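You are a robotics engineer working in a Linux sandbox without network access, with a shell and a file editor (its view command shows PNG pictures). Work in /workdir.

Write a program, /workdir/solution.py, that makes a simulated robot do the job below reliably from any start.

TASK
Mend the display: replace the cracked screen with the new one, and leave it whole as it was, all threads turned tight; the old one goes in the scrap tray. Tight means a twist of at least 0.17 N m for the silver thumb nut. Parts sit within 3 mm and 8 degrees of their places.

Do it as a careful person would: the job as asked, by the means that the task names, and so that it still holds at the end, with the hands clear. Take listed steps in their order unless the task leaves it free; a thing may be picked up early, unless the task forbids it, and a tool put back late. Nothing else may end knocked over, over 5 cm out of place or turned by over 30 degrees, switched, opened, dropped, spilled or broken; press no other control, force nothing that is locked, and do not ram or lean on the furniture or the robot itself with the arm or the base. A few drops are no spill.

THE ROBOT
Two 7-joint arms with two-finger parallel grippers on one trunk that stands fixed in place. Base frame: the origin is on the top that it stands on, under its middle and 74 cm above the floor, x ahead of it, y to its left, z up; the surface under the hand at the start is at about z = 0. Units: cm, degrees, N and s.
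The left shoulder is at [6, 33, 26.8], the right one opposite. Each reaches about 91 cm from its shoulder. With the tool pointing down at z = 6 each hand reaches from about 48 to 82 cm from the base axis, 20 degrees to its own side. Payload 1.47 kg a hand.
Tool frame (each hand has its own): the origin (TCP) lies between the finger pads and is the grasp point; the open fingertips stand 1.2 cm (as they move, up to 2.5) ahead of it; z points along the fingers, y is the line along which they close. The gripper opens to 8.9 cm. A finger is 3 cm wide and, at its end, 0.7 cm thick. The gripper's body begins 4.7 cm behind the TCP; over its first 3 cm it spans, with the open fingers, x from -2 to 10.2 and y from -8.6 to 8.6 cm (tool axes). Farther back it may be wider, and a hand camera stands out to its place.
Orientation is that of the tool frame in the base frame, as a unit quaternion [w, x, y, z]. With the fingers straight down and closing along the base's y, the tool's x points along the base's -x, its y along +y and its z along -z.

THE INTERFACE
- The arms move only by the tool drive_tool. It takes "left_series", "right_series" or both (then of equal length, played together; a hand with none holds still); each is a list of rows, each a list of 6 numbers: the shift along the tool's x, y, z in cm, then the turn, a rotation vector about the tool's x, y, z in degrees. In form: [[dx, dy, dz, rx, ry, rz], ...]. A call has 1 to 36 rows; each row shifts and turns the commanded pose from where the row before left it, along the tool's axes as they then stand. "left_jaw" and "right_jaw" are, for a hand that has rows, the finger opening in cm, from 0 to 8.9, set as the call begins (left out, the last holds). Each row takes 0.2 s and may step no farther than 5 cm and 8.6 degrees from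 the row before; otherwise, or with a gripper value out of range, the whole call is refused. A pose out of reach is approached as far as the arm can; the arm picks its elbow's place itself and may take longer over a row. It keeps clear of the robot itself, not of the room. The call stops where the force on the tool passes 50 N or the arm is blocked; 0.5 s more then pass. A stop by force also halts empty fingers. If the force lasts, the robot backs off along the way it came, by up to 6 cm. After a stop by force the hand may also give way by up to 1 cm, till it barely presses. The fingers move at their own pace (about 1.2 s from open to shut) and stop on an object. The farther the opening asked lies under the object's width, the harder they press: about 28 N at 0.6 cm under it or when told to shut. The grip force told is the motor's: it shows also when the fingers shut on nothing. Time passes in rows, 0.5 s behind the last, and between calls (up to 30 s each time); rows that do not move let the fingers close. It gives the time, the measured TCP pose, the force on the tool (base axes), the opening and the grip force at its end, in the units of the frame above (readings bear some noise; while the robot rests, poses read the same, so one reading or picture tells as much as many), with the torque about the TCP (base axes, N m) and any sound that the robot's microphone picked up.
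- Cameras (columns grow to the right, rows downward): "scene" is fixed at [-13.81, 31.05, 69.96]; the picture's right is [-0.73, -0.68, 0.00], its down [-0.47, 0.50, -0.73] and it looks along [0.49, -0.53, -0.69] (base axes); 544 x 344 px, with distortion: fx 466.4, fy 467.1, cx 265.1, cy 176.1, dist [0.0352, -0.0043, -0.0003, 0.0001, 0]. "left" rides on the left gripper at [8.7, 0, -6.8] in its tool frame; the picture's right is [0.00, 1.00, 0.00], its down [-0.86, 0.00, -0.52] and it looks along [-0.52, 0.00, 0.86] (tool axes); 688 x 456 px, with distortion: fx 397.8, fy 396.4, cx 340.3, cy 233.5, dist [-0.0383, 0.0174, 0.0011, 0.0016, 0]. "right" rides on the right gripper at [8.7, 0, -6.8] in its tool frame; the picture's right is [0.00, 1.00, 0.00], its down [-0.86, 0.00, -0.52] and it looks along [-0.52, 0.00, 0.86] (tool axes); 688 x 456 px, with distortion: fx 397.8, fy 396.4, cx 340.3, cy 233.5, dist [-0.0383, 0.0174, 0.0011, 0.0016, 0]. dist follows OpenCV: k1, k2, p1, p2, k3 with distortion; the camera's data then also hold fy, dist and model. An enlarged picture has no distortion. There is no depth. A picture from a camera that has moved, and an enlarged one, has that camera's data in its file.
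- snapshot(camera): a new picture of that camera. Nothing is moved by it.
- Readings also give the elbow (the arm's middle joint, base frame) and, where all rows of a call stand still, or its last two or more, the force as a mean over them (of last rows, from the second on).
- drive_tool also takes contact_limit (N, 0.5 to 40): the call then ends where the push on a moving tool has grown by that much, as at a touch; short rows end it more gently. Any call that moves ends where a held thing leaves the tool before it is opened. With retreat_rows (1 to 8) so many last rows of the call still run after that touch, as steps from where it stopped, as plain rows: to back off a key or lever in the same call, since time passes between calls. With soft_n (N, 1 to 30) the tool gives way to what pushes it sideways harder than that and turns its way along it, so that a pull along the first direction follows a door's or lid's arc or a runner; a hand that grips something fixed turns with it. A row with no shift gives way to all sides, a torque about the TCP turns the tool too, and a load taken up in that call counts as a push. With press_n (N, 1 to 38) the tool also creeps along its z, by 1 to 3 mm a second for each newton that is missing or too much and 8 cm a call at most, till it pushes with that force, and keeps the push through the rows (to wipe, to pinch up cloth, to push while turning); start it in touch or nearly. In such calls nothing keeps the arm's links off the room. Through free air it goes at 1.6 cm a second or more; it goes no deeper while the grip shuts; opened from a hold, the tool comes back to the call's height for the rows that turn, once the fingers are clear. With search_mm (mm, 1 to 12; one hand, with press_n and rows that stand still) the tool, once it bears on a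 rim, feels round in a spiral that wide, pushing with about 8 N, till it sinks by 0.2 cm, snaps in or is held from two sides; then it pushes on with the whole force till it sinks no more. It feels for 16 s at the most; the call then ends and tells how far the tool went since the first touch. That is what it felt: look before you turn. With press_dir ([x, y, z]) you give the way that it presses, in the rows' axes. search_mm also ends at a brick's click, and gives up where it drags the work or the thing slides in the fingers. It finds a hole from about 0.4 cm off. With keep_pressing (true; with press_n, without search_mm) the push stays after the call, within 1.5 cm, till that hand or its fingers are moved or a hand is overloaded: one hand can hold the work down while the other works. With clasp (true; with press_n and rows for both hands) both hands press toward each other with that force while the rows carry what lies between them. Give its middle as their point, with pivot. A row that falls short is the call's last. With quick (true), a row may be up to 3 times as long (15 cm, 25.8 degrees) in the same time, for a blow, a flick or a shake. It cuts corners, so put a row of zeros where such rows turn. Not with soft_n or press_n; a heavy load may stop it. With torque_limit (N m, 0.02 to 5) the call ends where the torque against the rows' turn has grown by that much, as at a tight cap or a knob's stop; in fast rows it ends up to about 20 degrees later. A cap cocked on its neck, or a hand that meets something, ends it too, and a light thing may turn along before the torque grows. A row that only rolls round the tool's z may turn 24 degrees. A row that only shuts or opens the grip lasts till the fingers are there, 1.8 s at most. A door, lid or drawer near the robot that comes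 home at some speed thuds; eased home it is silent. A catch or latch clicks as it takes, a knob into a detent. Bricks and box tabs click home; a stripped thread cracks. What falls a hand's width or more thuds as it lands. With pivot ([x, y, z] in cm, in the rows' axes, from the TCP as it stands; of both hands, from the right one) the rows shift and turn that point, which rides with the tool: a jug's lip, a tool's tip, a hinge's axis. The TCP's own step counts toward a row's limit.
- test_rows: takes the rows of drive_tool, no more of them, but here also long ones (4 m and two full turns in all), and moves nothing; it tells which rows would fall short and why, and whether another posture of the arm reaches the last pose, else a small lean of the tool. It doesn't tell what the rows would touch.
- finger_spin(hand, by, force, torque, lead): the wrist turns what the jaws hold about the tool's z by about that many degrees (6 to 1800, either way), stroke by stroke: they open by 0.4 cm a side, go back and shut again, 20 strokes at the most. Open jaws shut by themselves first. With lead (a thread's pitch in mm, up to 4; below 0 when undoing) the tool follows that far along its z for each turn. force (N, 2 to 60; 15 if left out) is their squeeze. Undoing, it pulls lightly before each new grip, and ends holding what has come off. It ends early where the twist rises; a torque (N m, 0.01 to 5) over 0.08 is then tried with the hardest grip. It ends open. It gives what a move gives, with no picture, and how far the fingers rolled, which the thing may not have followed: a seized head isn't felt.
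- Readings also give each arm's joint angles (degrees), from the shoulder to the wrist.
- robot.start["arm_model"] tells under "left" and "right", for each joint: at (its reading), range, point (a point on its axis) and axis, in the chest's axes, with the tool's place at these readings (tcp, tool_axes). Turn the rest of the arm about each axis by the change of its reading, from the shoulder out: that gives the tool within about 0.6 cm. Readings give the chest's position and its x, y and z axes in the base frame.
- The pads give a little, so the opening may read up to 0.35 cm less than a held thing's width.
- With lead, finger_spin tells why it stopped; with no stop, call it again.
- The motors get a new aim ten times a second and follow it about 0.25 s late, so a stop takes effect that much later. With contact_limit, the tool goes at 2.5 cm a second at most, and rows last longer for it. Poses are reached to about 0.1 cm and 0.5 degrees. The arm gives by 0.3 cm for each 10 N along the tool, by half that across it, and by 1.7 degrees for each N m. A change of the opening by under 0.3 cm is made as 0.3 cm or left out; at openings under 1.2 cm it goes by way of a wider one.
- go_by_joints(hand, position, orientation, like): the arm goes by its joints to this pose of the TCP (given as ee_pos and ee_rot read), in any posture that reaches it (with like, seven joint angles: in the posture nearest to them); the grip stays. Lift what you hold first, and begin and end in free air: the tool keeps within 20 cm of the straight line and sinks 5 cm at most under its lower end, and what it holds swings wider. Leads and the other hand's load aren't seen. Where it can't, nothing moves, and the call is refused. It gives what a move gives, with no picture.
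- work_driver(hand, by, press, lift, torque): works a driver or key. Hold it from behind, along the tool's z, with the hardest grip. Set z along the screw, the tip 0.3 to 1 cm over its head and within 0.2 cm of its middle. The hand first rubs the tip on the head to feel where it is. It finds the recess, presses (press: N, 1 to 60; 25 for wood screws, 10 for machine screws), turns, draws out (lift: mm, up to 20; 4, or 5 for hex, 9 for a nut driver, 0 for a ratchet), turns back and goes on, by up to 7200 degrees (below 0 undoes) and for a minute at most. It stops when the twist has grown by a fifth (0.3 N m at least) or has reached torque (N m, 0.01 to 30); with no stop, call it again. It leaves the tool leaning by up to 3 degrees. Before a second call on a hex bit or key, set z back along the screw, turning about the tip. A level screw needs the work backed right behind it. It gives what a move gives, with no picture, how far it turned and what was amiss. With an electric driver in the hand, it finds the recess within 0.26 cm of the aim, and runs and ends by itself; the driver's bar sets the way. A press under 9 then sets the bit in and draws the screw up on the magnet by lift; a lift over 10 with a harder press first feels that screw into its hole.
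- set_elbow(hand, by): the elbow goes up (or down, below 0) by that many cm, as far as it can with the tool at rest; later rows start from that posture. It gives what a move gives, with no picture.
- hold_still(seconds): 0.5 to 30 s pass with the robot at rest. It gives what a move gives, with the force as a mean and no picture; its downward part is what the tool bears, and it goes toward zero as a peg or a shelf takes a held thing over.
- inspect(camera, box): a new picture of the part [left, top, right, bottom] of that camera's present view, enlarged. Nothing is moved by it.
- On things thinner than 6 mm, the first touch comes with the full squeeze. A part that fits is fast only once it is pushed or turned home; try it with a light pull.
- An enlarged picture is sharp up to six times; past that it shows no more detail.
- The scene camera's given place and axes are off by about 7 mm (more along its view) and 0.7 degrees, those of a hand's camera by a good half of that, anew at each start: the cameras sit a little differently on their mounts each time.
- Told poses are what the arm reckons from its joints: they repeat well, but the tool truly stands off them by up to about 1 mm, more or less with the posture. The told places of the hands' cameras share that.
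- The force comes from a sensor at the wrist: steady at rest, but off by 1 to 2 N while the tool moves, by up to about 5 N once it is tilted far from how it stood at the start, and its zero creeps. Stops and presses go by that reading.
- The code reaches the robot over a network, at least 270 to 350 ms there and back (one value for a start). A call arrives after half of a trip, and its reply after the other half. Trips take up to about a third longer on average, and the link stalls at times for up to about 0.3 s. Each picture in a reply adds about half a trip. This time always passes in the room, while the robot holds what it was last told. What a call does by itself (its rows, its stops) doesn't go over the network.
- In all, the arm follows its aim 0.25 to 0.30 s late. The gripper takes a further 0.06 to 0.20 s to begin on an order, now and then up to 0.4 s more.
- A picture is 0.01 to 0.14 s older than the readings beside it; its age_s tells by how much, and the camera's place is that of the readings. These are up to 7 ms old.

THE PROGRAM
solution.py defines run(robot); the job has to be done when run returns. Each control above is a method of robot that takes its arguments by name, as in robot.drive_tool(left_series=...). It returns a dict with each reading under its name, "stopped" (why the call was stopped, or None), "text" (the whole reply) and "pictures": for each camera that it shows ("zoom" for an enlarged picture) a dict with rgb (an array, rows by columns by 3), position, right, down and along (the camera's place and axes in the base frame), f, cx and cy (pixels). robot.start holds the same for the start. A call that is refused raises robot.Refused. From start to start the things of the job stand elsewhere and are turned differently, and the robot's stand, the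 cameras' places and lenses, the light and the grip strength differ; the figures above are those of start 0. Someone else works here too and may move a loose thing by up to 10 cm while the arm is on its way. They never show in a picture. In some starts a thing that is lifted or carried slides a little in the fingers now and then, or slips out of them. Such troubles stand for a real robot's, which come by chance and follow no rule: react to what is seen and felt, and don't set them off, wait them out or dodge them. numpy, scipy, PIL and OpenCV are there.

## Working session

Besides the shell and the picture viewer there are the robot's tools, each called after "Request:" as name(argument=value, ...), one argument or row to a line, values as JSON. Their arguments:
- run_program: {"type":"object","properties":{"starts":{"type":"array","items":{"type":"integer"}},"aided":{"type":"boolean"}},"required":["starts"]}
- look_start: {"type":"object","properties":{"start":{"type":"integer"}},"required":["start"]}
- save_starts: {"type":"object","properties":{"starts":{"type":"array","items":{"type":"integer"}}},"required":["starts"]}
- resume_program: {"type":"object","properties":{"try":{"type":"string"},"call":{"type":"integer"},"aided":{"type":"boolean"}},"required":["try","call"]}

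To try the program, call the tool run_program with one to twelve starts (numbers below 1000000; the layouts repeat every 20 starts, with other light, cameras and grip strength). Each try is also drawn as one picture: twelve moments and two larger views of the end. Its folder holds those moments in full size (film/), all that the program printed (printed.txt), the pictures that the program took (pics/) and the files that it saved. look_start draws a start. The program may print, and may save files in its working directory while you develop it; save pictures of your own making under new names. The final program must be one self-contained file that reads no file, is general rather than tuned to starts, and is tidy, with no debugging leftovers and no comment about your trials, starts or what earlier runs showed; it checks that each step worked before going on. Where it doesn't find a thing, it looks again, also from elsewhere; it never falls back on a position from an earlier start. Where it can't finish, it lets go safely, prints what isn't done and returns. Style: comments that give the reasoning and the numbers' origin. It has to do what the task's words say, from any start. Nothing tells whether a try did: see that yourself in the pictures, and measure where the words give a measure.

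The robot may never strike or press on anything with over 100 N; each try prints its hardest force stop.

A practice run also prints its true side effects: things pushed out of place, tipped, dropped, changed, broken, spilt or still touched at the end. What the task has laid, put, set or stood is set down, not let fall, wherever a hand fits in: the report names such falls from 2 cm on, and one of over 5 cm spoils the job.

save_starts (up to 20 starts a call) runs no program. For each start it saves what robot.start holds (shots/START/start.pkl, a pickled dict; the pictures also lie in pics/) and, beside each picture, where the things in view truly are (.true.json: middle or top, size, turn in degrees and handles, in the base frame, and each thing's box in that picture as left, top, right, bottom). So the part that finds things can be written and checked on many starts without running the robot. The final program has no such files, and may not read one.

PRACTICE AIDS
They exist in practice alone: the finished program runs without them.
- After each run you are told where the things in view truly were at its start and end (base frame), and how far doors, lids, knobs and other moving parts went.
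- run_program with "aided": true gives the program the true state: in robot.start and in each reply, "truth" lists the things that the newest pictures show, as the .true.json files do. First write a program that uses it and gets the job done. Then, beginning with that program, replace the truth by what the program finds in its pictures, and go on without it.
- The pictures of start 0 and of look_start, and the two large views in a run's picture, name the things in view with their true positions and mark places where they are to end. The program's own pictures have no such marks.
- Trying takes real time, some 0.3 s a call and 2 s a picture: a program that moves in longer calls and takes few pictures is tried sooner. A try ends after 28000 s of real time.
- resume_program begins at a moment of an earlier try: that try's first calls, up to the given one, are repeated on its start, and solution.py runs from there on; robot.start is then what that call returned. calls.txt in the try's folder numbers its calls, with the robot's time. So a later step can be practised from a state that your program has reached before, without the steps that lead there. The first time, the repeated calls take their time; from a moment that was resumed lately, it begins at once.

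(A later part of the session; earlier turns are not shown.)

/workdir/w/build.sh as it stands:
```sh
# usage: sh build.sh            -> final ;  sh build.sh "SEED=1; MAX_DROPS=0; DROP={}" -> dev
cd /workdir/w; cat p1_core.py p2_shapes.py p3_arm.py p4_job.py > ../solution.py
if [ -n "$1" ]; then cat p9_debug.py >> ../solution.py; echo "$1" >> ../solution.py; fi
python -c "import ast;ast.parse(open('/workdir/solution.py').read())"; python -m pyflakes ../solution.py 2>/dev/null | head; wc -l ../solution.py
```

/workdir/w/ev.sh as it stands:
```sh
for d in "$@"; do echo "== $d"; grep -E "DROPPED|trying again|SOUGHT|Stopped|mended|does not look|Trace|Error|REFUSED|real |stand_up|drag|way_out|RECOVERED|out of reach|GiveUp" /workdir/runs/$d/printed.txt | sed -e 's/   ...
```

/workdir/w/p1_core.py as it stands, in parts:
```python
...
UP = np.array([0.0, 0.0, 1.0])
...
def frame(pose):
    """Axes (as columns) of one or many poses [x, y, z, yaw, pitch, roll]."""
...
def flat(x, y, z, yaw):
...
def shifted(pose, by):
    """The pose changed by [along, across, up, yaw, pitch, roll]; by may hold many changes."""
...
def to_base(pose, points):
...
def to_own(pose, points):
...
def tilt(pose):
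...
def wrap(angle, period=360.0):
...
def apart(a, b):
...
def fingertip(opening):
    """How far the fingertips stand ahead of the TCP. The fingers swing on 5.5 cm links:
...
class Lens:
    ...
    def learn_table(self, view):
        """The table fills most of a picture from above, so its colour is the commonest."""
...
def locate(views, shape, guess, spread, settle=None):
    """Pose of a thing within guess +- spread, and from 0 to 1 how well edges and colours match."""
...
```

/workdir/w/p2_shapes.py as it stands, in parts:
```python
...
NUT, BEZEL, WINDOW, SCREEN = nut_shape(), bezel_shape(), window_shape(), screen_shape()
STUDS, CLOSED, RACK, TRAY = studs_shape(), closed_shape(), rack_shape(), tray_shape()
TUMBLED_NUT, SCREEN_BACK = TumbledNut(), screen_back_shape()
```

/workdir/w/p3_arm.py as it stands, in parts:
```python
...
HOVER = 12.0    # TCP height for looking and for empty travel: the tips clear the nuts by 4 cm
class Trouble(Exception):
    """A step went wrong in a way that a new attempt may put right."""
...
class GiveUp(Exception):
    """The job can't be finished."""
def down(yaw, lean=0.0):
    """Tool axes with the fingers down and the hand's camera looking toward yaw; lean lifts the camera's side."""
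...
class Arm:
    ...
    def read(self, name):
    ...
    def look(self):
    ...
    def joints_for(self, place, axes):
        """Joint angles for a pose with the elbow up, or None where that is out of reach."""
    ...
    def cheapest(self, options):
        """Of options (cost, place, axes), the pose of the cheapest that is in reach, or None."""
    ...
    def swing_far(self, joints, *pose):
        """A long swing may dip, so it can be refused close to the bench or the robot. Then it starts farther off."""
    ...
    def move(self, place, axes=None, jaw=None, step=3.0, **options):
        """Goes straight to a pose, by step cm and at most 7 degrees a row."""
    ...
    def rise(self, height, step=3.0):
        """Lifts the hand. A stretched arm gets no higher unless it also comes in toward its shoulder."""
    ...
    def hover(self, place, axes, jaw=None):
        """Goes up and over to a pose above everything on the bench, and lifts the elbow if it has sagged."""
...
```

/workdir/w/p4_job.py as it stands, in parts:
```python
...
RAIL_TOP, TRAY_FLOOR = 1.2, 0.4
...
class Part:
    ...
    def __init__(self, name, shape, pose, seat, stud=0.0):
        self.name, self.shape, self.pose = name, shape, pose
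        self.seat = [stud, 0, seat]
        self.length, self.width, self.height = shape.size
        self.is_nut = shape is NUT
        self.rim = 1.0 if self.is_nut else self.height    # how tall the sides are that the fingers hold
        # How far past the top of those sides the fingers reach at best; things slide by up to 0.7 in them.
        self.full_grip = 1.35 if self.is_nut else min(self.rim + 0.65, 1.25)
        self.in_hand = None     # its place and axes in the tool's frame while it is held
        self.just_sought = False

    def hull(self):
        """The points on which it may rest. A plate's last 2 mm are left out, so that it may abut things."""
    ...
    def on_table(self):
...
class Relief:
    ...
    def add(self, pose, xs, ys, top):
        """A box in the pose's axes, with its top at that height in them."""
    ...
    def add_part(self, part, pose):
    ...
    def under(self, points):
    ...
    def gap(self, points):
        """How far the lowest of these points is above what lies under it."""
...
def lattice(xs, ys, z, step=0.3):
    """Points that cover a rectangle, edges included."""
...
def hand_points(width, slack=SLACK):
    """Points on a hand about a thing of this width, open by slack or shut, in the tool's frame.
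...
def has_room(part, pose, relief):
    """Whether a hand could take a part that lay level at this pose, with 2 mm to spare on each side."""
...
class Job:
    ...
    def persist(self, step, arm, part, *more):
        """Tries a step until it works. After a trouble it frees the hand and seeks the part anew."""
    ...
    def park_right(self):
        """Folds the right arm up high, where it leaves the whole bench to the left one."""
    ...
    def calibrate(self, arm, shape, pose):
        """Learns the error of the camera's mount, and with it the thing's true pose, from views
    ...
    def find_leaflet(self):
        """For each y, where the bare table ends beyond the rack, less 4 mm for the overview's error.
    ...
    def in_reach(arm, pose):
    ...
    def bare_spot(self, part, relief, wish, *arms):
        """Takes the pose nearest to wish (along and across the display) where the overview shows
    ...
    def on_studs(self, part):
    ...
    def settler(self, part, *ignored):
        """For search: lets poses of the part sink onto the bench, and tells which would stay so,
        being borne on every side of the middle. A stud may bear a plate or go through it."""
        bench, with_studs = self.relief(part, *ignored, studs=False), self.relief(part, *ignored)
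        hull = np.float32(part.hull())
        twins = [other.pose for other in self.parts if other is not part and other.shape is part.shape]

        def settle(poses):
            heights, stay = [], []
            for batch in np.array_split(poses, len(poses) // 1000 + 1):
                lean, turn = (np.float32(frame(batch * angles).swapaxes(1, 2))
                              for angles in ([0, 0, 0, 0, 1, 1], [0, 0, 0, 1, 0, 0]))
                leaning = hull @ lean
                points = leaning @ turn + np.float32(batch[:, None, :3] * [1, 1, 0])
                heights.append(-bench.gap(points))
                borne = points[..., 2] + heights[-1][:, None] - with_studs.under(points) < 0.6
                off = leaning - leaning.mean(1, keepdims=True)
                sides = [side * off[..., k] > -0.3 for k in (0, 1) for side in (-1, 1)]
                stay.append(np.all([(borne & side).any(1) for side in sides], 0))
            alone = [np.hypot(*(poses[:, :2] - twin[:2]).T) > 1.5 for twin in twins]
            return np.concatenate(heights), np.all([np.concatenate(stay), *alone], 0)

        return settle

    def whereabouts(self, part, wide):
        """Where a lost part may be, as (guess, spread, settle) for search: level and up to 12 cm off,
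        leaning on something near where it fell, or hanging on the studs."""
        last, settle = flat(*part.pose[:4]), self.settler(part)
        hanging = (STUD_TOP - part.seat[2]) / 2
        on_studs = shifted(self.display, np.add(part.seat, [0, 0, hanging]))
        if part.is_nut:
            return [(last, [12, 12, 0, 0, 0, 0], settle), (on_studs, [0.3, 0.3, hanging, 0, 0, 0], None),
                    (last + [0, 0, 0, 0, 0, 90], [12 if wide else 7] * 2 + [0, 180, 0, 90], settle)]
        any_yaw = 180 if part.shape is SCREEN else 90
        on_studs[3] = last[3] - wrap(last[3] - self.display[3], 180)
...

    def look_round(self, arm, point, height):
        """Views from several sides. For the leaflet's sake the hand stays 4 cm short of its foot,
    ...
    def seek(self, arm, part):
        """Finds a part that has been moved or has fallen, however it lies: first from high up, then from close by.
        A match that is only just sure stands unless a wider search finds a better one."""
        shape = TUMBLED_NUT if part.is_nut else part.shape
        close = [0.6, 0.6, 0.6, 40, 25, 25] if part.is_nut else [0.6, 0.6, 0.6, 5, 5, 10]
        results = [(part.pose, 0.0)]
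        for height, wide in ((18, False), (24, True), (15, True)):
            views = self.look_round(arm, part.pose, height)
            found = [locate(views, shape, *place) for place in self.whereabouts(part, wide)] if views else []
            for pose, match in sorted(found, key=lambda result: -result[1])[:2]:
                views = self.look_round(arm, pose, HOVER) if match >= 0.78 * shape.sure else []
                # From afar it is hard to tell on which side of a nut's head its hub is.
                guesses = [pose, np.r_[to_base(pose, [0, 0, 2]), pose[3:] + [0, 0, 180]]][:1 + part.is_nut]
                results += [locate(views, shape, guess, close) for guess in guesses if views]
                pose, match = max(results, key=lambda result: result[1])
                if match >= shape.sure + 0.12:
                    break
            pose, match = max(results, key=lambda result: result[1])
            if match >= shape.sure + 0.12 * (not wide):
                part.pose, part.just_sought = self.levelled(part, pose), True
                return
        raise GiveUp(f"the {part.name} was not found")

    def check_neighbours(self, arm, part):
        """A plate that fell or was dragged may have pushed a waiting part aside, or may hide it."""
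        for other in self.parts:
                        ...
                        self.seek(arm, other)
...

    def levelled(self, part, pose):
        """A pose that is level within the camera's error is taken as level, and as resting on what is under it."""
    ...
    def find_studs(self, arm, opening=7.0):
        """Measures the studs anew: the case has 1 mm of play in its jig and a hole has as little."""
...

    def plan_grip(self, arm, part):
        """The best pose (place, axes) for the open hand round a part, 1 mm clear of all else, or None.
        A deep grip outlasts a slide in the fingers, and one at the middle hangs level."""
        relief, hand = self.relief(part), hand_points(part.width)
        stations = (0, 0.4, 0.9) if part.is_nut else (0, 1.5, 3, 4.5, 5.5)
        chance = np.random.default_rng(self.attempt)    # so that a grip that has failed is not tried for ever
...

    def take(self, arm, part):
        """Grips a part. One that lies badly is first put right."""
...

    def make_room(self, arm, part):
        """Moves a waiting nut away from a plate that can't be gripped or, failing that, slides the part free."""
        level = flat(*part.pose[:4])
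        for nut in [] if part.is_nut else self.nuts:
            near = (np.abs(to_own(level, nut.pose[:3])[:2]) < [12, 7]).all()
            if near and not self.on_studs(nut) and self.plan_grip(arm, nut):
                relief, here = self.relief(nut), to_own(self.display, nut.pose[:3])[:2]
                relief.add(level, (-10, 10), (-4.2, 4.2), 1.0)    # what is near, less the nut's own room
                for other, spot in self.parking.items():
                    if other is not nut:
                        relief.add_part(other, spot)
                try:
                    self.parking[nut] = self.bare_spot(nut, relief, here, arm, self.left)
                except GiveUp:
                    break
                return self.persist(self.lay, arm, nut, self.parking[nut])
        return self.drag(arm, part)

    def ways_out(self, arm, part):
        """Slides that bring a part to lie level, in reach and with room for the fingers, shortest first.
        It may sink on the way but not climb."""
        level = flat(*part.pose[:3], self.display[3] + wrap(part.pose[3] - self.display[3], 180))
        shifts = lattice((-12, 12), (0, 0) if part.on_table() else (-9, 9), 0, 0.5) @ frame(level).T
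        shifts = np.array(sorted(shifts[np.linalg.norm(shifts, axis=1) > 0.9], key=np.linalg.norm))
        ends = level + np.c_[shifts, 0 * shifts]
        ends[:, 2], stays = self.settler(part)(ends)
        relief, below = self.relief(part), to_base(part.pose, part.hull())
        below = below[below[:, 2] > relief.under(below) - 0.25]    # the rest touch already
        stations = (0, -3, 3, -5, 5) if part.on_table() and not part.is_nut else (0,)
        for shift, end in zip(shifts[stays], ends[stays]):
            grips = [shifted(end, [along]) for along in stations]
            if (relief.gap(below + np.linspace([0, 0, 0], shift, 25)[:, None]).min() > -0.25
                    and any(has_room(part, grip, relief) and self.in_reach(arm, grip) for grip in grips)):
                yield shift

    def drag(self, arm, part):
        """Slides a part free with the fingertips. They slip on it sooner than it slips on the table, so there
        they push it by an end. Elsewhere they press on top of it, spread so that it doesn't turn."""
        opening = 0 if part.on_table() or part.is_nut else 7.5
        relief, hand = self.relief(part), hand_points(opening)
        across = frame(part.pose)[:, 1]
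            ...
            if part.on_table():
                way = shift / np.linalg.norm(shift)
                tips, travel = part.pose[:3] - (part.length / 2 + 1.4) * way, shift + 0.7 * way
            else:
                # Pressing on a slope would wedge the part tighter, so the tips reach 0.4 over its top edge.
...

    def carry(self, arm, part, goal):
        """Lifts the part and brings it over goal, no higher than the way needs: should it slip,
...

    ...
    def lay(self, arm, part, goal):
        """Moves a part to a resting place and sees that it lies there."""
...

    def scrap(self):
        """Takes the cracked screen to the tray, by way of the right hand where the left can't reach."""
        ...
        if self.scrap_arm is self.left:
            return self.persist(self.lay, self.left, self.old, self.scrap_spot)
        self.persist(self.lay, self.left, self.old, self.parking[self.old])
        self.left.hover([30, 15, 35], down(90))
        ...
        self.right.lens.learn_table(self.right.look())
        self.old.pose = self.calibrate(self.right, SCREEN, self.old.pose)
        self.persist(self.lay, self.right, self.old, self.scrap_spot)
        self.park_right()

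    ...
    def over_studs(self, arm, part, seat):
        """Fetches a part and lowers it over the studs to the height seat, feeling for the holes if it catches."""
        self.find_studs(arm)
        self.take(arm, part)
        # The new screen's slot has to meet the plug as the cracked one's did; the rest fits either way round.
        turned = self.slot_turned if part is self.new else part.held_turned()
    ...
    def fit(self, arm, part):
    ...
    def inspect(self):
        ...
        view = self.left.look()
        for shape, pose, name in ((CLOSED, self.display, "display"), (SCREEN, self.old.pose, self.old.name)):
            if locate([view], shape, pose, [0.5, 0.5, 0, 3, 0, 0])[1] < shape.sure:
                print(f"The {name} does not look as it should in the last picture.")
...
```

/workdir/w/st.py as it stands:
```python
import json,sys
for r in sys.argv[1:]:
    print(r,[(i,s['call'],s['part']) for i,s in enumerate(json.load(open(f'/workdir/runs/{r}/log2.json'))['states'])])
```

```bash
cd /workdir/w; python - <<'E'
s=open('p4_job.py').read()
def rep(a,b):
    global s
    assert s.count(a)==1,(a,s.count(a))
    s=s.replace(a,b)
rep('''        self.is_nut = shape is NUT
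''','''        self.is_nut = shape is NUT
        self.faces = {NUT: [TUMBLED_NUT], SCREEN: [SCREEN, SCREEN_BACK]}.get(shape, [shape])    # after a fall
''')
rep("other is not part and other.shape is part.shape]","other is not part and other.faces == part.faces]")
rep("any_yaw = 180 if part.shape is SCREEN else 90","any_yaw = 180 if SCREEN in part.faces else 90")
old=s[s.index("        shape = TUMBLED_NUT if part.is_nut else part.shape\n"):s.index("    def check_neighbours(")]
new='''        close = [0.6, 0.6, 0.6, 40, 25, 25] if part.is_nut else [0.6, 0.6, 0.6, 5, 5, 10]
        sure, results = part.faces[0].sure, [(part.pose, 0.0, part.shape)]
        for height, wide in ((18, False), (24, True), (15, True)):
            views = self.look_round(arm, part.pose, height)
            found = [(*locate(views, face, *place), face)
                     for face in part.faces[:1 + wide] for place in self.whereabouts(part, wide) if views]
            for pose, match, face in sorted(found, key=lambda result: -result[1])[:2]:
                views = self.look_round(arm, pose, HOVER) if match >= 0.78 * sure else []
                # From afar it is hard to tell on which side of a nut's head its hub is.
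                guesses = [pose, np.r_[to_base(pose, [0, 0, 2]), pose[3:] + [0, 0, 180]]][:1 + part.is_nut]
                results += [(*locate(views, face, guess, close), face) for guess in guesses if views]
                if max(result[1] for result in results) >= sure + 0.12:
                    break
            pose, match, face = max(results, key=lambda result: result[1])
            if match >= sure + 0.12 * (not wide):
                part.shape = NUT if part.is_nut else face
                part.pose, part.just_sought = self.levelled(part, pose), True
                return
        raise GiveUp(f"the {part.name} was not found")

'''
s=s.replace(old,new)
rep('''    def plan_grip(self, arm, part):''','''    def plan_grip(self, arm, part, *ignored):''')
rep('''relief, hand = self.relief(part), hand_points(part.width)
        stations''','''relief, hand = self.relief(part, *ignored), hand_points(part.width)
        stations''')
old=s[s.index("    def make_room(self"):s.index("    def carry(self")]
new='''    def make_room(self, arm, part):
        """Frees a part that can't be gripped. The surer way is to move a nut, where that is all it takes."""
        nut_first = not part.is_nut and self.plan_grip(arm, part, *self.nuts)
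        if not any(way(arm, part) for way in ((self.move_nut, self.drag) if nut_first else (self.drag, self.move_nut))):
            raise Trouble("it lies where the fingers can't take it")

    def move_nut(self, arm, part):
        """Moves the nearest waiting nut away from a plate, and tells whether there was one to move."""
        level = flat(*part.pose[:4])
        for nut in [] if part.is_nut else sorted(self.nuts, key=lambda nut: apart(nut.pose, level)):
            near = (np.abs(to_own(level, nut.pose[:3])[:2]) < [12, 7]).all()
            if near and not self.on_studs(nut) and self.plan_grip(arm, nut):
                relief, here = self.relief(nut), to_own(self.display, nut.pose[:3])[:2]
                relief.add(level, (-10, 10), (-4.2, 4.2), 1.0)    # what is near, less the nut's own room
                for other, spot in self.parking.items():
                    if other is not nut:
                        relief.add_part(other, spot)
                try:
                    self.parking[nut] = self.bare_spot(nut, relief, here, arm, self.left)
                except GiveUp:
                    continue
                self.persist(self.lay, arm, nut, self.parking[nut])
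                return True
        return False

    def ways_out(self, arm, part):
        """Slides that bring a part to lie level, in reach and with room for the fingers, shortest first.
        It may sink on the way but not climb."""
        level, shifts = flat(*part.pose[:4]), lattice((-12, 12), (-9, 9), 0, 0.5)
        if part.on_table():
            # Pushed at an end, it follows while the push runs from the finger through its middle: within 1 in 3.
            shifts = shifts[3 * np.abs(shifts[:, 1]) <= np.abs(shifts[:, 0])]
        shifts = np.array(sorted(shifts[np.linalg.norm(shifts, axis=1) > 0.9], key=np.linalg.norm)) @ frame(level).T
        ends = level + np.c_[shifts, 0 * shifts]
        ends[:, 2], stays = self.settler(part)(ends)
        relief, below = self.relief(part), to_base(part.pose, part.hull())
        below = below[below[:, 2] > relief.under(below) - 0.25]    # the rest touch already
        stations = (0, -3, 3, -5, 5) if part.on_table() and not part.is_nut else (0,)
        for shift, end in zip(shifts[stays], ends[stays]):
            grips = [shifted(end, [along]) for along in stations]
            if (relief.gap(below + np.linspace([0, 0, 0], shift, 25)[:, None]).min() > -0.25
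                    and any(has_room(part, grip, relief) and self.in_reach(arm, grip) for grip in grips)):
                yield shift

    def drag(self, arm, part):
        """Slides a part free with the fingertips, and tells whether there was a way. They slip on it sooner than it
        slips on the table, so there they push it by an end. Elsewhere they press on it, spread lest it turn."""
        opening = 0 if part.on_table() or part.is_nut else 7.5
        relief, hand = self.relief(part), hand_points(opening)
        across = frame(part.pose)[:, 1]
        for shift in self.ways_out(arm, part):
            if part.on_table():
                along, aside, _ = shift @ frame(part.pose)
                start = [np.sign(along) * (part.length / 2 + 1.4), aside / abs(along) * (part.width / 2 + 0.1), 0]
                tips, travel = to_base(part.pose, np.negative(start)), shift * (1 + 0.7 / abs(along))
            else:
                # Pressing on a slope would wedge the part tighter, so the tips reach 0.4 over its top edge.
                upper = np.sign(across[2]) * (abs(across[2]) > 0.15)
                tips = to_base(part.pose, [0, upper * part.width / 2, part.height]) - 1.1 * upper * across * [1, 1, 0]
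                travel = shift
            place = tips + fingertip(opening) * UP
            options = [(-relief.gap(place + travel + hand[hand[:, 2] < -4] @ axes.T), place, axes)
                       for axes in (down(part.pose[3] - 90), down(part.pose[3] + 90))]
            pose = arm.cheapest([option for option in options if relief.gap(place + hand @ option[2].T) > -0.1])
            if pose is not None:
                break
        else:
            return False
        arm.hover([*place[:2], HOVER], pose[1], opening)
        arm.move(place + UP)
        arm.move(place - UP, step=0.2, contact_limit=2.5)
        arm.move(arm.place + travel, step=0.1, press_n=4.5)
        part.pose = flat(*(part.pose[:3] + shift), part.pose[3])
        arm.rise(HOVER)
        return True

'''
s=s.replace(old,new)
rep('''            return self.persist(self.lay, self.left, self.old, self.scrap_spot)
''','''            return self.persist(self.discard, self.left, self.old)
''')
rep('''self.calibrate(self.right, SCREEN, self.old.pose)
        self.persist(self.lay, self.right, self.old, self.scrap_spot)''','''self.calibrate(self.right, self.old.shape, self.old.pose)
        self.persist(self.discard, self.right, self.old)''')
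rep('''    def scrap(self):''','''    def discard(self, arm, part):
        """Lays a part in the tray, unless it has slipped and lies flat in there already."""
        if tilt(part.pose) > 0 or apart(part.pose, self.tray) > 5 or part.pose[2] > TRAY_FLOOR + 0.25:
            self.lay(arm, part, self.scrap_spot)

    def scrap(self):''')
rep('''        self.find_studs(arm)
        self.take(arm, part)
        # The new''','''        if part.shape is SCREEN_BACK:
            raise GiveUp(f"the {part.name} lies face down")
        self.find_studs(arm)
        self.take(arm, part)
        # The new''')
rep('''        for shape, pose, name in ((CLOSED, self.display, "display"), (SCREEN, self.old.pose, self.old.name)):
''','''        for shape, pose, name in ((CLOSED, self.display, "display"), (self.old.shape, self.old.pose, self.old.name)):
''')
open('p4_job.py','w').write(s)
E
awk 'length>120{print FILENAME": "FNR}' p1_core.py p2_shapes.py p3_arm.py p4_job.py; python st.py 061_start105 061_start88 061_start75 061_start7 060_start105 060_start108; cat resume.py | head -50
```

```text
061_start105 [(0, 146, 'cracked screen'), (1, 213, 'cracked screen'), (2, 278, 'cracked screen'), (3, 333, 'cracked screen'), (4, 383, 'cracked screen'), (5, 429, 'cracked screen'), (6, 459, 'cracked screen'), (7, 489, 'cracked screen'), (8, 519, 'cracked screen'), (9, 549, 'cracked screen'), (10, 579, 'cracked screen'), (11, 609, 'cracked screen'), (12, 639, 'cracked screen'), (13, 669, 'cracked screen')]
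061_start88 [(0, 155, 'cracked screen'), (1, 221, 'cracked screen'), (2, 279, 'cracked screen'), (3, 332, 'second nut'), (4, 378, 'cracked screen'), (5, 428, 'cracked screen'), (6, 458, 'cracked screen'), (7, 488, 'cracked screen'), (8, 518, 'cracked screen'), (9, 548, 'cracked screen'), (10, 578, 'cracked screen'), (11, 608, 'cracked screen'), (12, 638, 'cracked screen'), (13, 668, 'cracked screen'), (14, 698, 'cracked screen')]
061_start75 [(0, 147, 'cracked screen')]
061_start7 [(0, 148, 'cracked screen'), (1, 216, 'cracked screen'), (2, 278, 'cracked screen'), (3, 331, 'cracked screen'), (4, 382, 'cracked screen'), (5, 433, 'cracked screen'), (6, 475, 'cracked screen'), (7, 522, 'cracked screen'), (8, 575, 'cracked screen'), (9, 624, 'cracked screen'), (10, 674, 'cracked screen'), (11, 724, 'cracked screen'), (12, 774, 'cracked screen'), (13, 824, 'cracked screen')]
060_start105 [(0, 146, 'cracked screen')]
060_start108 [(0, 151, 'cracked screen')]
# usage: python resume.py RUN state_index "python code using job, arm, part"  -> writes solution.py, prints the call to resume from
import sys, json, pickle, subprocess, numpy as np
name, i, code = sys.argv[1], int(sys.argv[2]), sys.argv[3]
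j = json.load(open(f'/workdir/runs/{name}/log2.json')); st = j['states'][i]
start = pickle.load(open(f'/workdir/shots/{int(name.split("start")[1]) % 20}/start.pkl', 'rb'))
def plain(x): return {k: plain(v) for k, v in x.items()} if isinstance(x, dict) else np.asarray(x).tolist()
keep = {k: plain(start[k]) for k in ('arm_model', 'chest axes', 'chest position')}
subprocess.run(['sh', '/workdir/w/build.sh', 'SEED=1; MAX_DROPS=0; DROP={}'])
open('/workdir/solution.py', 'a').write(f'''
ST, LENS, KEEP, CODE = {st!r}, {j['lens']!r}, {keep!r}, {code!r}
def run(robot):
    RNG[0] = np.random.default_rng(0); CALLS[0] = ST['call']
    spy = Spy(robot); spy.start = {{**KEEP, **robot.start}}
    if 'left_ee_pos' not in spy.start: spy.start = {{**KEEP, **robot.hold_still(seconds=0.5)}}
    job = Job(spy)
    for a in (job.left, job.right):
        e, t, l = LENS[a.hand]; a.lens.error = np.array(e); a.lens.table_tone = np.array(t) if t else None; a.lens.table_level = l
    for k in ('display', 'jig', 'rack', 'tray'): setattr(job, k, np.array(ST[k]))
    mk = lambda name, shape, seat, stud=0.0: Part(name, shape, np.array(ST['poses'][name]), seat, stud)
    job.nuts = [mk("first nut", NUT, 4.2, -STUD_X), mk("second nut", NUT, 4.2, STUD_X)]
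    job.bezel, job.window, job.old, job.new = mk("bezel", BEZEL, 3.4), mk("window", WINDOW, 3.0), mk("cracked screen", SCREEN, 2.2), mk("new screen", SCREEN, 2.2)
    job.parts = [*job.nuts, job.bezel, job.window, job.old, job.new]
    job.parking = {{p: np.array(ST['parking'][p.name]) for p in job.parts if p.name in ST.get('parking', {{}})}} or {{n: shifted(job.display, [n.seat[0], -8, 0]) for n in job.nuts}}
    job.leaflet = np.array(ST.get('leaflet', [job.display[0] + 17.5] * 2000))
    job.slot_turned = ST.get('slot_turned', False); job.attempt = 1
    part = next(p for p in job.parts if p.name == ST['part']); arm = getattr(job, ST['hand'])
    try: exec(CODE, dict(globals(), job=job, arm=arm, part=part, robot=robot))
    except Exception: traceback.print_exc(file=sys.stdout)
    json.dump(dict(log=LOG, states=STATES, lens=LENS), open('log2.json', 'w')); print(' ' * 3100 + '.')
''')
print('resume', name, st['call'], st['part'])
```

```bash
cd /workdir/w; python - <<'E'
s=open('p4_job.py').read()
a='''                along, aside, _ = shift @ frame(part.pose)
                start = [np.sign(along) * (part.length / 2 + 1.4), aside / abs(along) * (part.width / 2 + 0.1), 0]
                tips, travel = to_base(part.pose, np.negative(start)), shift * (1 + 0.7 / abs(along))
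'''
b='''                # The tips start 0.7 short of the end and, for a push aside, as far off its middle as they fit.
                own = np.round(shift @ frame(part.pose), 1)
                tips = to_base(part.pose, -np.sign(own) * [part.length / 2 + 1.4, 0.9, 0])
                travel = shift * (1 + 0.7 / abs(own[0]))
'''
assert a in s
open('p4_job.py','w').write(s.replace(a,b))
E
sed -i 's/^goal = job.parking\[part\]/goal = job.parking.get(part, shifted(job.tray, [0, 0, 0.4]))/' rec.txt; python resume2.py "$(cat rec.txt)" 061_start105:3 061_start88:5 061_start75:0 061_start7:3 060_start108:0
```

```text
1746 ../solution.py
resume 061_start105 333 cracked screen 678.7
resume 061_start88 428 cracked screen 831.1
resume 061_start75 147 cracked screen 327.1
resume 061_start7 331 cracked screen 656.6
resume 060_start108 151 cracked screen 330.8
```

Request:
resume_program(
  try="061_start105",
  call=333,
  aided=true,
)

```text
start 105: the program ran to its end; ended at 1662 s after 463 calls; force stops 0; side effects: none; picture: runs/062_start105/film.png
truly, at the start (base frame, cm): new screen middle [25.5, -4.5, 1.6], turned -87.0 degrees; clear cover window middle [28.0, -24.0, 3.2], turned -90.0 degrees; black front bezel middle [28.0, -24.0, 3.8], turned -90.0 degrees; silver thumb nut middle [28.0, -18.4, 4.9], turned -90.0 degrees; silver thumb nut middle [28.0, -29.6, 4.9], turned -90.0 degrees; cracked screen middle [28.0, -24.0, 2.6], turned -90.0 degrees; scrap tray top [31.5, -44.0, 0.4], turned -90.0 degrees; display leaflet middle [58.6, -11.9, 13.3], turned -81.0 degrees; scrap tray middle [31.5, -44.0, 1.1], turned -90.0 degrees; pilot punch middle [28.9, 10.6, 1.8], turned -90.0 degrees; yellow die spring middle [35.5, 12.5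, 1.9], turned -90.0 degrees; black stop cap middle [41.5, 12.5, 0.9], turned -90.0 degrees; panel back case middle [28.0, -24.0, 2.9], turned -90.0 degrees; square punch middle [28.9, 14.6, 1.8], turned -90.0 degrees; steel dowel middle [23.9, 12.6, 2.0], turned -90.0 degrees; yellow die spring middle [35.5, 19.0, 1.9], turned -90.0 degrees
truly, at the end (base frame, cm): new screen middle [25.5, -4.5, 1.6], turned -87.0 degrees; clear cover window middle [32.7, -4.6, 1.4], turned -90.0 degrees; black front bezel middle [40.2, -4.6, 1.6], turned -90.0 degrees; silver thumb nut middle [40.1, -17.6, 0.8], turned 53.0 degrees; silver thumb nut middle [35.6, -16.4, 0.8], turned -68.0 degrees; cracked screen middle [35.5, -31.5, 0.4], turned -92.0 degrees; scrap tray top [31.5, -44.0, 0.4], turned -90.0 degrees; panel back case middle [28.0, -24.0, 2.9], turned -90.0 degrees; scrap tray middle [31.5, -44.0, 1.1], turned -90.0 degrees; display leaflet middle [58.6, -11.9, 13.3], turned -81.0 degrees; pilot punch middle [28.9, 10.6, 1.8], turned -90.0 degrees
                                                                                                                                                                                                                                                                                                                                                                                                                                                                                                                                                                                                                                                                                                                                                                                                                                                                                                                                                                                                                                                                                                                                                                                                                                                                                                                                                                              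                                                                                                                                                                                                                                                                                                                                                                                                                                                                                                                                                                                                                                                                                                                                                                                                                                                                                                                                                                                                                                                                                                                                                                                                                    .
```

Request:
resume_program(
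  try="061_start88",
  call=428,
  aided=true,
)

```text
start 88: the program ran to its end; ended at 1710 s after 432 calls; force stops 0; side effects: none; picture: runs/063_start88/film.png
truly, at the start (base frame, cm): new screen middle [20.5, -4.5, 1.6], turned -87.0 degrees; clear cover window middle [23.0, -24.0, 3.2], turned -90.0 degrees; black front bezel middle [23.0, -24.0, 3.8], turned -90.0 degrees; silver thumb nut middle [23.0, -18.4, 4.9], turned -90.0 degrees; silver thumb nut middle [23.0, -29.6, 4.9], turned -90.0 degrees; cracked screen middle [23.0, -24.0, 2.6], turned -90.0 degrees; scrap tray top [26.5, -44.0, 0.4], turned -90.0 degrees; display leaflet middle [48.5, -12.4, 13.3], turned -93.0 degrees; black stop cap middle [36.5, 12.5, 0.9], turned -90.0 degrees; yellow die spring middle [30.5, 12.5, 1.9], turned -90.0 degrees; pilot punch middle [23.9, 10.6, 1.8], turned -90.0 degrees; scrap tray middle [26.5, -44.0, 1.1], turned -90.0 degrees; square punch middle [23.9, 14.6, 1.8], turned -90.0 degrees; black stop cap middle [36.5, 19.0, 0.9], turned -90.0 degrees; yellow die spring middle [30.5, 19.0, 1.9], turned -90.0 degrees; panel back case middle [23.0, -24.0, 2.9], turned -90.0 degrees
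truly, at the end (base frame, cm): new screen middle [20.3, -4.5, 1.6], turned -87.0 degrees; clear cover window middle [27.6, -4.6, 1.4], turned -90.0 degrees; black front bezel middle [35.3, -4.6, 1.6], turned -90.0 degrees; silver thumb nut middle [21.5, -13.2, 0.8], turned 103.0 degrees; silver thumb nut middle [30.5, -14.6, 0.8], turned -51.0 degrees; cracked screen middle [30.0, -27.8, 0.4], turned -90.0 degrees; scrap tray top [26.5, -44.0, 0.4], turned -90.0 degrees; panel back case middle [23.1, -23.9, 2.9], turned -90.0 degrees; scrap tray middle [26.5, -44.0, 1.1], turned -90.0 degrees; display leaflet middle [48.5, -12.4, 13.3], turned -93.0 degrees; yellow die spring middle [30.5, 12.5, 1.9], turned -90.0 degrees; black stop cap middle [36.5, 12.5, 0.9], turned -90.0 degrees
                                                                                                                                                                                                                                                                                                                                                                                                                                                                                                                                                                                                                                                                                                                                                                                                                                                                                                                                                                                                                                                                                                                                                                                                                                                                                                                                                                                                                                                                                                                                                                                                                                                                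                                                                                                                                                                                                                                                                                                                                                                                                                                                                                                                                                                                                                                                                                                                                                                                                                                                                                                                                  .
```

Request:
resume_program(
  try="061_start75",
  call=147,
  aided=true,
)

```text
start 75: the program ran to its end; ended at 493 s after 86 calls; force stops 0; side effects: none; picture: runs/064_start75/film.png
truly, at the start (base frame, cm): new screen middle [25.5, 0.5, 1.6], turned -87.0 degrees; clear cover window middle [28.0, -19.0, 3.2], turned -90.0 degrees; black front bezel middle [28.0, -19.0, 3.8], turned -90.0 degrees; silver thumb nut middle [28.0, -13.4, 4.9], turned -90.0 degrees; silver thumb nut middle [28.0, -24.6, 4.9], turned -90.0 degrees; cracked screen middle [28.0, -19.0, 2.6], turned -90.0 degrees; scrap tray top [31.5, -39.0, 0.4], turned -90.0 degrees; display leaflet middle [54.3, -7.0, 13.3], turned -91.0 degrees; scrap tray middle [31.5, -39.0, 1.1], turned -90.0 degrees; panel back case middle [28.0, -19.0, 2.9], turned -90.0 degrees;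 pilot punch middle [28.9, 15.6, 1.8], turned -90.0 degrees; yellow die spring middle [35.5, 17.5, 1.9], turned -90.0 degrees; black stop cap middle [41.5, 17.5, 0.9], turned -90.0 degrees; square punch middle [28.9, 19.6, 1.8], turned -90.0 degrees; steel dowel middle [23.9, 17.6, 2.0], turned -90.0 degrees; yellow die spring middle [35.5, 24.0, 1.9], turned -90.0 degrees
truly, at the end (base frame, cm): new screen middle [25.5, 0.5, 1.6], turned -87.0 degrees; clear cover window middle [32.8, 0.5, 1.4], turned -90.0 degrees; black front bezel middle [40.3, 0.5, 1.6], turned -90.0 degrees; silver thumb nut middle [36.1, -13.7, 0.8], turned 22.0 degrees; silver thumb nut middle [31.5, -30.2, 0.8], turned 22.0 degrees; cracked screen middle [37.5, -25.1, 0.4], turned -90.0 degrees; scrap tray top [31.5, -39.0, 0.4], turned -90.0 degrees; panel back case middle [28.1, -19.0, 2.9], turned -90.0 degrees; scrap tray middle [31.5, -39.0, 1.1], turned -90.0 degrees; display leaflet middle [54.3, -7.0, 13.3], turned -91.0 degrees; pilot punch middle [28.9, 15.6, 1.8], turned -90.0 degrees
                                                                                                                                                                                                                                                                                                                                                                                                                                                                                                                                                                                                                                                                                                                                                                                                                                                                                                                                                                                                                                                                                                                                                                                                                                                                                                                                                   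                                                                                                                                                                                                                                                                                                                                                                                                                                                                                                                                                                                                                                                                                                                                                                                                                                                                                                                                                                                                                                                                                                                                                                                                                                               .
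```

Request:
resume_program(
  try="060_start108",
  call=151,
  aided=true,
)

```text
start 108: the program ran to its end; ended at 1275 s after 495 calls; force stops 0; side effects: none; picture: runs/065_start108/film.png
truly, at the start (base frame, cm): new screen middle [20.5, -4.5, 1.6], turned -87.0 degrees; clear cover window middle [23.0, -24.0, 3.2], turned -90.0 degrees; black front bezel middle [23.0, -24.0, 3.8], turned -90.0 degrees; silver thumb nut middle [23.0, -18.4, 4.9], turned -90.0 degrees; silver thumb nut middle [23.0, -29.6, 4.9], turned -90.0 degrees; cracked screen middle [23.0, -24.0, 2.6], turned -90.0 degrees; scrap tray top [26.5, -44.0, 0.4], turned -90.0 degrees; display leaflet middle [48.5, -12.4, 13.3], turned -93.0 degrees; black stop cap middle [36.5, 12.5, 0.9], turned -90.0 degrees; yellow die spring middle [30.5, 12.5, 1.9], turned -90.0 degrees; black stop cap middle [36.5, 19.0, 0.9], turned -90.0 degrees; pilot punch middle [23.9, 10.6, 1.8], turned -90.0 degrees; square punch middle [23.9, 14.6, 1.8], turned -90.0 degrees; scrap tray middle [26.5, -44.0, 1.1], turned -90.0 degrees; panel back case middle [23.0, -24.0, 2.9], turned -90.0 degrees; punching die leaflet middle [53.9, 35.5, 13.3], turned -90.0 degrees
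truly, at the end (base frame, cm): new screen middle [20.5, -4.5, 1.6], turned -87.0 degrees; clear cover window middle [27.7, -4.4, 1.4], turned -90.0 degrees; black front bezel middle [35.4, -4.6, 1.6], turned -90.0 degrees; silver thumb nut middle [31.3, -15.0, 0.8], turned 22.0 degrees; silver thumb nut middle [14.8, -17.0, 0.8], turned -125.0 degrees; cracked screen middle [30.0, -27.9, 0.4], turned -90.0 degrees; scrap tray top [26.5, -44.0, 0.4], turned -90.0 degrees; panel back case middle [23.1, -24.0, 2.9], turned -90.0 degrees; scrap tray middle [26.5, -44.0, 1.1], turned -90.0 degrees; display leaflet middle [48.5, -12.4, 13.3], turned -93.0 degrees; black stop cap middle [36.5, 12.5, 0.9], turned -90.0 degrees
                                                                                                                                                                                                                                                                                                                                                                                                                                                                                                                                                                                                                                                                                                                                                                                                                                                                                                                                                                                                                                                                                                                                                                                                                                                                                                                                                                                                                                                                                                                                                                                                                                                                                                                                  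                                                                                                                                                                                                                                                                                                                                                                                                                                                                                                                                                                                                                                                                                                                                                                                                                                                                .
```

```bash
cd /workdir/runs; for d in 062* 063* 065*; do sh ../w/ev.sh $d | head -16; done; sh ../w/ev.sh 064*
```

```text
== 062_start105
cracked screen: resumed
 t758 c373 SOUGHT cracked screen EST [ 35.02 -26.69 0.4 ] yaw 90 tilt 0 TRUE [35.0, -26.6, 0.4] yaw -90.0 tilt 0
 way_out 0 [ 1.51 -4.5 0. ]
 t792 c386 drag cracked screen 
cracked screen: there was no room for the fingers
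 t856 c417 SOUGHT cracked screen EST [ 35.5 -31.55 0.4 ] yaw 88 tilt 0 TRUE [35.5, -31.5, 0.4] yaw -92.0 tilt 0
 t856 c417 drag cracked screen 
cracked screen: there was no room for the fingers
 t946 c463 SOUGHT cracked screen EST [ 35.5 -31.55 0.4 ] yaw 88 tilt 0 TRUE [35.5, -31.5, 0.4] yaw -92.0 tilt 0
 way_out 0 [1.12 2.96 0. ]
 way_out 1 [1.14 3.46 0. ]
 way_out 2 [1.16 3.96 0. ]
 t946 c463 drag cracked screen 
cracked screen: it lies where the fingers can't take it
 t1014 c493 SOUGHT cracked screen EST [ 35.5 -31.55 0.4 ] yaw 88 tilt 0 TRUE [35.5, -31.5, 0.4] yaw -92.0 tilt 0
== 063_start88
cracked screen: resumed
 t904 c469 SOUGHT cracked screen EST [ 30.02 -27.75 0.4 ] yaw 89 tilt 0 TRUE [30.0, -27.8, 0.4] yaw -90.0 tilt 0
 way_out 0 [1.56 4.48 0. ]
 way_out 1 [1.56 4.98 0. ]
 way_out 2 [1.57 5.48 0. ]
 t904 c469 drag cracked screen 
cracked screen: it lies where the fingers can't take it
 t960 c499 SOUGHT cracked screen EST [ 30. -27.77 0.4 ] yaw 89 tilt 0 TRUE [30.0, -27.8, 0.4] yaw -90.0 tilt 0
 way_out 0 [1.56 4.48 0. ]
 way_out 1 [1.56 4.98 0. ]
 way_out 2 [1.57 5.48 0. ]
 t960 c499 drag cracked screen 
cracked screen: it lies where the fingers can't take it
 t1020 c529 SOUGHT cracked screen EST [ 30.02 -27.75 0.4 ] yaw 89 tilt 0 TRUE [30.0, -27.8, 0.4] yaw -90.0 tilt 0
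 way_out 0 [1.55 4.48 0. ]
== 065_start108
cracked screen: resumed
 t404 c196 SOUGHT cracked screen EST [ 28.44 -27.4 1.59] yaw 86 tilt 27 TRUE [28.3, -27.4, 1.6] yaw -94.0 tilt 28
 way_out 0 [ 3.49 -0.27 0. ]
 t438 c212 drag cracked screen 
cracked screen: there was no room for the fingers
 t488 c243 SOUGHT cracked screen EST [ 30.22 -27.92 0.4 ] yaw 89 tilt 0 TRUE [30.0, -27.9, 0.4] yaw -90.0 tilt 0
 t496 c249 drag cracked screen 
cracked screen: there was no room for the fingers
 REFUSED go_by_joints it found no way there; nothing moved
 t585 c296 SOUGHT cracked screen EST [ 30.21 -27.92 0.4 ] yaw 90 tilt 0 TRUE [30.0, -27.9, 0.4] yaw -90.0 tilt 0
 t590 c299 drag cracked screen 
cracked screen: there was no room for the fingers
 t667 c345 SOUGHT cracked screen EST [ 30.2 -27.92 0.4 ] yaw 89 tilt 0 TRUE [30.0, -27.9, 0.4] yaw -90.0 tilt 0
 way_out 0 [1.54 4.49 0. ]
 way_out 1 [1.54 4.99 0. ]
== 064_start75
cracked screen: resumed
 t462 c213 SOUGHT cracked screen EST [ 37.15 -21.89 0.4 ] yaw 84 tilt 0 TRUE [37.0, -21.8, 0.4] yaw -95.0 tilt 180
RECOVERED
```

```bash
cd /workdir/w; python - <<'E'
s=open('p4_job.py').read()
def rep(a,b):
    global s
    assert s.count(a)==1,(a,s.count(a))
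    s=s.replace(a,b)
rep('''                # The tips start 0.7 short of the end and, for a push aside, as far off its middle as they fit.
                own = np.round(shift @ frame(part.pose), 1)
                tips = to_base(part.pose, -np.sign(own) * [part.length / 2 + 1.4, 0.9, 0])
                travel = shift * (1 + 0.7 / abs(own[0]))
''','''                way = shift / np.linalg.norm(shift)
                tips, travel = part.pose[:3] - (part.length / 2 + 1.4) * way, shift + 0.7 * way
''')
rep('''        level, shifts = flat(*part.pose[:4]), lattice((-12, 12), (-9, 9), 0, 0.5)
        if part.on_table():
            # Pushed at an end, it follows while the push runs from the finger through its middle: within 1 in 3.
            shifts = shifts[3 * np.abs(shifts[:, 1]) <= np.abs(shifts[:, 0])]
        shifts = np.array(sorted(shifts[np.linalg.norm(shifts, axis=1) > 0.9], key=np.linalg.norm)) @ frame(level).T
''','''        level = flat(*part.pose[:3], self.display[3] + wrap(part.pose[3] - self.display[3], 180))
        shifts = lattice((-12, 12), (0, 0) if part.on_table() else (-9, 9), 0, 0.5) @ frame(level).T
        shifts = np.array(sorted(shifts[np.linalg.norm(shifts, axis=1) > 0.9], key=np.linalg.norm))
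''')
rep('''    def discard(self, arm, part):''','''    def pass_on(self, arm, part):
        """Lays a part down for the right hand. One that has slipped and can't be gripped here is left to it."""
        if not (part.on_table() and self.in_reach(self.right, part.pose)) or self.plan_grip(arm, part):
            self.lay(arm, part, self.parking[part])

    def discard(self, arm, part):''')
rep('''self.persist(self.lay, self.left, self.old, self.parking[self.old])''','''self.persist(self.pass_on, self.left, self.old)''')
open('p4_job.py','w').write(s)
E
cat > rec2.txt <<'E'
arm.rise(HOVER); arm.hover([28, -8, 14], down(90)); arm.rise(33); arm.hover([38, -14, 33], down(180))
job.overview = arm.look(); job.leaflet = job.find_leaflet(); arm.hover([28, -8, 33], down(90))
job.scrap_spot = shifted(job.tray, [0, 0, 0.4]); job.seek(arm, part); job.check_neighbours(arm, part)
job.persist(job.pass_on, job.left, job.old)
job.left.hover([30, 15, 35], down(90))
place = np.array([*job.old.pose[:2], 28])
joints = job.right.joints_for(place, down(90))
job.right.swing_far(joints, place, down(90))
job.right.lens.learn_table(job.right.look())
job.old.pose = job.calibrate(job.right, job.old.shape, job.old.pose)
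job.persist(job.discard, job.right, job.old)
job.park_right(); print('RECOVERED')
E
python resume2.py "$(cat rec2.txt)" 061_start105:3 061_start88:5 061_start75:0 060_start108:0
```

```text
1747 ../solution.py
resume 061_start105 333 cracked screen 678.7
resume 061_start88 428 cracked screen 831.1
resume 061_start75 147 cracked screen 327.1
resume 060_start108 151 cracked screen 330.8
```

Request:
resume_program(
  try="061_start105",
  call=333,
  aided=true,
)

```text
start 105: the program ran to its end; ended at 942 s after 141 calls; force stops 0; side effects: none; picture: runs/066_start105/film.png
truly, at the start (base frame, cm): new screen middle [25.5, -4.5, 1.6], turned -87.0 degrees; clear cover window middle [28.0, -24.0, 3.2], turned -90.0 degrees; black front bezel middle [28.0, -24.0, 3.8], turned -90.0 degrees; silver thumb nut middle [28.0, -18.4, 4.9], turned -90.0 degrees; silver thumb nut middle [28.0, -29.6, 4.9], turned -90.0 degrees; cracked screen middle [28.0, -24.0, 2.6], turned -90.0 degrees; scrap tray top [31.5, -44.0, 0.4], turned -90.0 degrees; display leaflet middle [58.6, -11.9, 13.3], turned -81.0 degrees; scrap tray middle [31.5, -44.0, 1.1], turned -90.0 degrees; pilot punch middle [28.9, 10.6, 1.8], turned -90.0 degrees; yellow die spring middle [35.5, 12.5, 1.9], turned -90.0 degrees; black stop cap middle [41.5, 12.5, 0.9], turned -90.0 degrees; panel back case middle [28.0, -24.0, 2.9], turned -90.0 degrees; square punch middle [28.9, 14.6, 1.8], turned -90.0 degrees; steel dowel middle [23.9, 12.6, 2.0], turned -90.0 degrees; yellow die spring middle [35.5, 19.0, 1.9], turned -90.0 degrees
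truly, at the end (base frame, cm): new screen middle [25.5, -4.5, 1.6], turned -87.0 degrees; clear cover window middle [32.7, -4.6, 1.4], turned -90.0 degrees; black front bezel middle [40.2, -4.6, 1.6], turned -90.0 degrees; silver thumb nut middle [40.1, -17.6, 0.8], turned 53.0 degrees; silver thumb nut middle [40.1, -21.3, 0.8], turned -67.0 degrees; cracked screen middle [31.8, -44.1, 0.8], turned 1.0 degrees; scrap tray top [31.5, -44.0, 0.4], turned -90.0 degrees; square punch middle [28.9, 14.6, 1.8], turned -90.0 degrees; pilot punch middle [28.9, 10.6, 1.8], turned -90.0 degrees; window punch middle [28.9, 19.2, 1.8], turned -90.0 degrees; yellow die spring middle [35.5, 12.5, 1.9], turned -90.0 degrees; steel dowel middle [23.9, 12.6, 2.0], turned -90.0 degrees; yellow die spring middle [35.5, 19.0, 1.9], turned -90.0 degrees; black stop cap middle [41.5, 12.5, 0.9], turned -90.0 degrees; black stop cap middle [41.5, 19.0, 0.9], turned -90.0 degrees; red top plate middle [39.0, 36.5, 0.6], turned -89.0 degrees
                                                                                                                                                                                                                                                                                                                                                                                                                                                                                                                                                                                                                                                                                                                                                                                                                                                                                                                                                                                                                                                                                                                                                                                                                                                                                                                                                                                                                 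                                                                                                                                                                                                                                                                                                                                                                                                                                                                                                                                                                                                                                                                                                                                                                                                                                                                                                                                                                                                                                                                                                                                                                                 .
```

Request:
resume_program(
  try="061_start88",
  call=428,
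  aided=true,
)

```text
start 88: the program ran to its end; ended at 1067 s after 135 calls; force stops 0; side effects: none; picture: runs/067_start88/film.png
truly, at the start (base frame, cm): new screen middle [20.5, -4.5, 1.6], turned -87.0 degrees; clear cover window middle [23.0, -24.0, 3.2], turned -90.0 degrees; black front bezel middle [23.0, -24.0, 3.8], turned -90.0 degrees; silver thumb nut middle [23.0, -18.4, 4.9], turned -90.0 degrees; silver thumb nut middle [23.0, -29.6, 4.9], turned -90.0 degrees; cracked screen middle [23.0, -24.0, 2.6], turned -90.0 degrees; scrap tray top [26.5, -44.0, 0.4], turned -90.0 degrees; display leaflet middle [48.5, -12.4, 13.3], turned -93.0 degrees; black stop cap middle [36.5, 12.5, 0.9], turned -90.0 degrees; yellow die spring middle [30.5, 12.5, 1.9], turned -90.0 degrees; pilot punch middle [23.9, 10.6, 1.8], turned -90.0 degrees; scrap tray middle [26.5, -44.0, 1.1], turned -90.0 degrees; square punch middle [23.9, 14.6, 1.8], turned -90.0 degrees; black stop cap middle [36.5, 19.0, 0.9], turned -90.0 degrees; yellow die spring middle [30.5, 19.0, 1.9], turned -90.0 degrees; panel back case middle [23.0, -24.0, 2.9], turned -90.0 degrees
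truly, at the end (base frame, cm): new screen middle [20.3, -4.5, 1.6], turned -87.0 degrees; clear cover window middle [27.6, -4.6, 1.4], turned -90.0 degrees; black front bezel middle [35.3, -4.6, 1.6], turned -90.0 degrees; silver thumb nut middle [21.5, -13.2, 0.8], turned 103.0 degrees; silver thumb nut middle [30.5, -14.6, 0.8], turned -51.0 degrees; cracked screen middle [26.3, -43.9, 0.8], turned 0.0 degrees; scrap tray top [26.5, -44.0, 0.4], turned -90.0 degrees; yellow die spring middle [30.5, 12.5, 1.9], turned -90.0 degrees; yellow die spring middle [30.5, 19.0, 1.9], turned -90.0 degrees; square punch middle [23.9, 14.6, 1.8], turned -90.0 degrees; pilot punch middle [23.9, 10.6, 1.8], turned -90.0 degrees; window punch middle [23.9, 19.2, 1.8], turned -90.0 degrees; black stop cap middle [36.5, 12.5, 0.9], turned -90.0 degrees; black stop cap middle [36.5, 19.0, 0.9], turned -90.0 degrees; steel dowel middle [18.9, 12.6, 2.0], turned -90.0 degrees; red top plate middle [34.0, 36.5, 0.6], turned -89.0 degrees
                                                                                                                                                                                                                                                                                                                                                                                                                                                                                                                                                                                                                                                                                                                                                                                                                                                                                                                                                                                                                                                                                                                                                                                                                                                                                                                                                                                                                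                                                                                                                                                                                                                                                                                                                                                                                                                                                                                                                                                                                                                                                                                                                                                                                                                                                                                                                                                                                                                                                                                                                                                                                  .
```

Request:
resume_program(
  try="061_start75",
  call=147,
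  aided=true,
)

```text
start 75: the program ran to its end; ended at 558 s after 130 calls; force stops 0; side effects: none; picture: runs/068_start75/film.png
truly, at the start (base frame, cm): new screen middle [25.5, 0.5, 1.6], turned -87.0 degrees; clear cover window middle [28.0, -19.0, 3.2], turned -90.0 degrees; black front bezel middle [28.0, -19.0, 3.8], turned -90.0 degrees; silver thumb nut middle [28.0, -13.4, 4.9], turned -90.0 degrees; silver thumb nut middle [28.0, -24.6, 4.9], turned -90.0 degrees; cracked screen middle [28.0, -19.0, 2.6], turned -90.0 degrees; scrap tray top [31.5, -39.0, 0.4], turned -90.0 degrees; display leaflet middle [54.3, -7.0, 13.3], turned -91.0 degrees; scrap tray middle [31.5, -39.0, 1.1], turned -90.0 degrees; panel back case middle [28.0, -19.0, 2.9], turned -90.0 degrees; pilot punch middle [28.9, 15.6, 1.8], turned -90.0 degrees; yellow die spring middle [35.5, 17.5, 1.9], turned -90.0 degrees; black stop cap middle [41.5, 17.5, 0.9], turned -90.0 degrees; square punch middle [28.9, 19.6, 1.8], turned -90.0 degrees; steel dowel middle [23.9, 17.6, 2.0], turned -90.0 degrees; yellow die spring middle [35.5, 24.0, 1.9], turned -90.0 degrees
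truly, at the end (base frame, cm): new screen middle [25.5, 0.5, 1.6], turned -87.0 degrees; clear cover window middle [32.8, 0.5, 1.4], turned -90.0 degrees; black front bezel middle [40.3, 0.5, 1.6], turned -90.0 degrees; silver thumb nut middle [36.1, -13.7, 0.8], turned 22.0 degrees; silver thumb nut middle [31.5, -30.2, 0.8], turned 22.0 degrees; cracked screen middle [31.7, -39.0, 0.8], turned 0.0 degrees; scrap tray top [31.5, -39.0, 0.4], turned -90.0 degrees; pilot punch middle [28.9, 15.6, 1.8], turned -90.0 degrees; square punch middle [28.9, 19.6, 1.8], turned -90.0 degrees; yellow die spring middle [35.5, 17.5, 1.9], turned -90.0 degrees; steel dowel middle [23.9, 17.6, 2.0], turned -90.0 degrees; window punch middle [28.9, 24.2, 1.8], turned -90.0 degrees; steel dowel middle [23.9, 22.4, 2.0], turned -90.0 degrees; yellow die spring middle [35.5, 24.0, 1.9], turned -90.0 degrees; black stop cap middle [41.5, 17.5, 0.9], turned -90.0 degrees; black stop cap middle [41.5, 24.0, 0.9], turned -90.0 degrees
                                                                                                                                                                                                                                                                                                                                                                                                                                                                                                                                                                                                                                                                                                                                                                                                                                                                                                                                                                                                                                                                                                                                                                                                                                                                                                                                                                                                                       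                                                                                                                                                                                                                                                                                                                                                                                                                                                                                                                                                                                                                                                                                                                                                                                                                                                                                                                                                                                                                                                                                                                                                                           .
```

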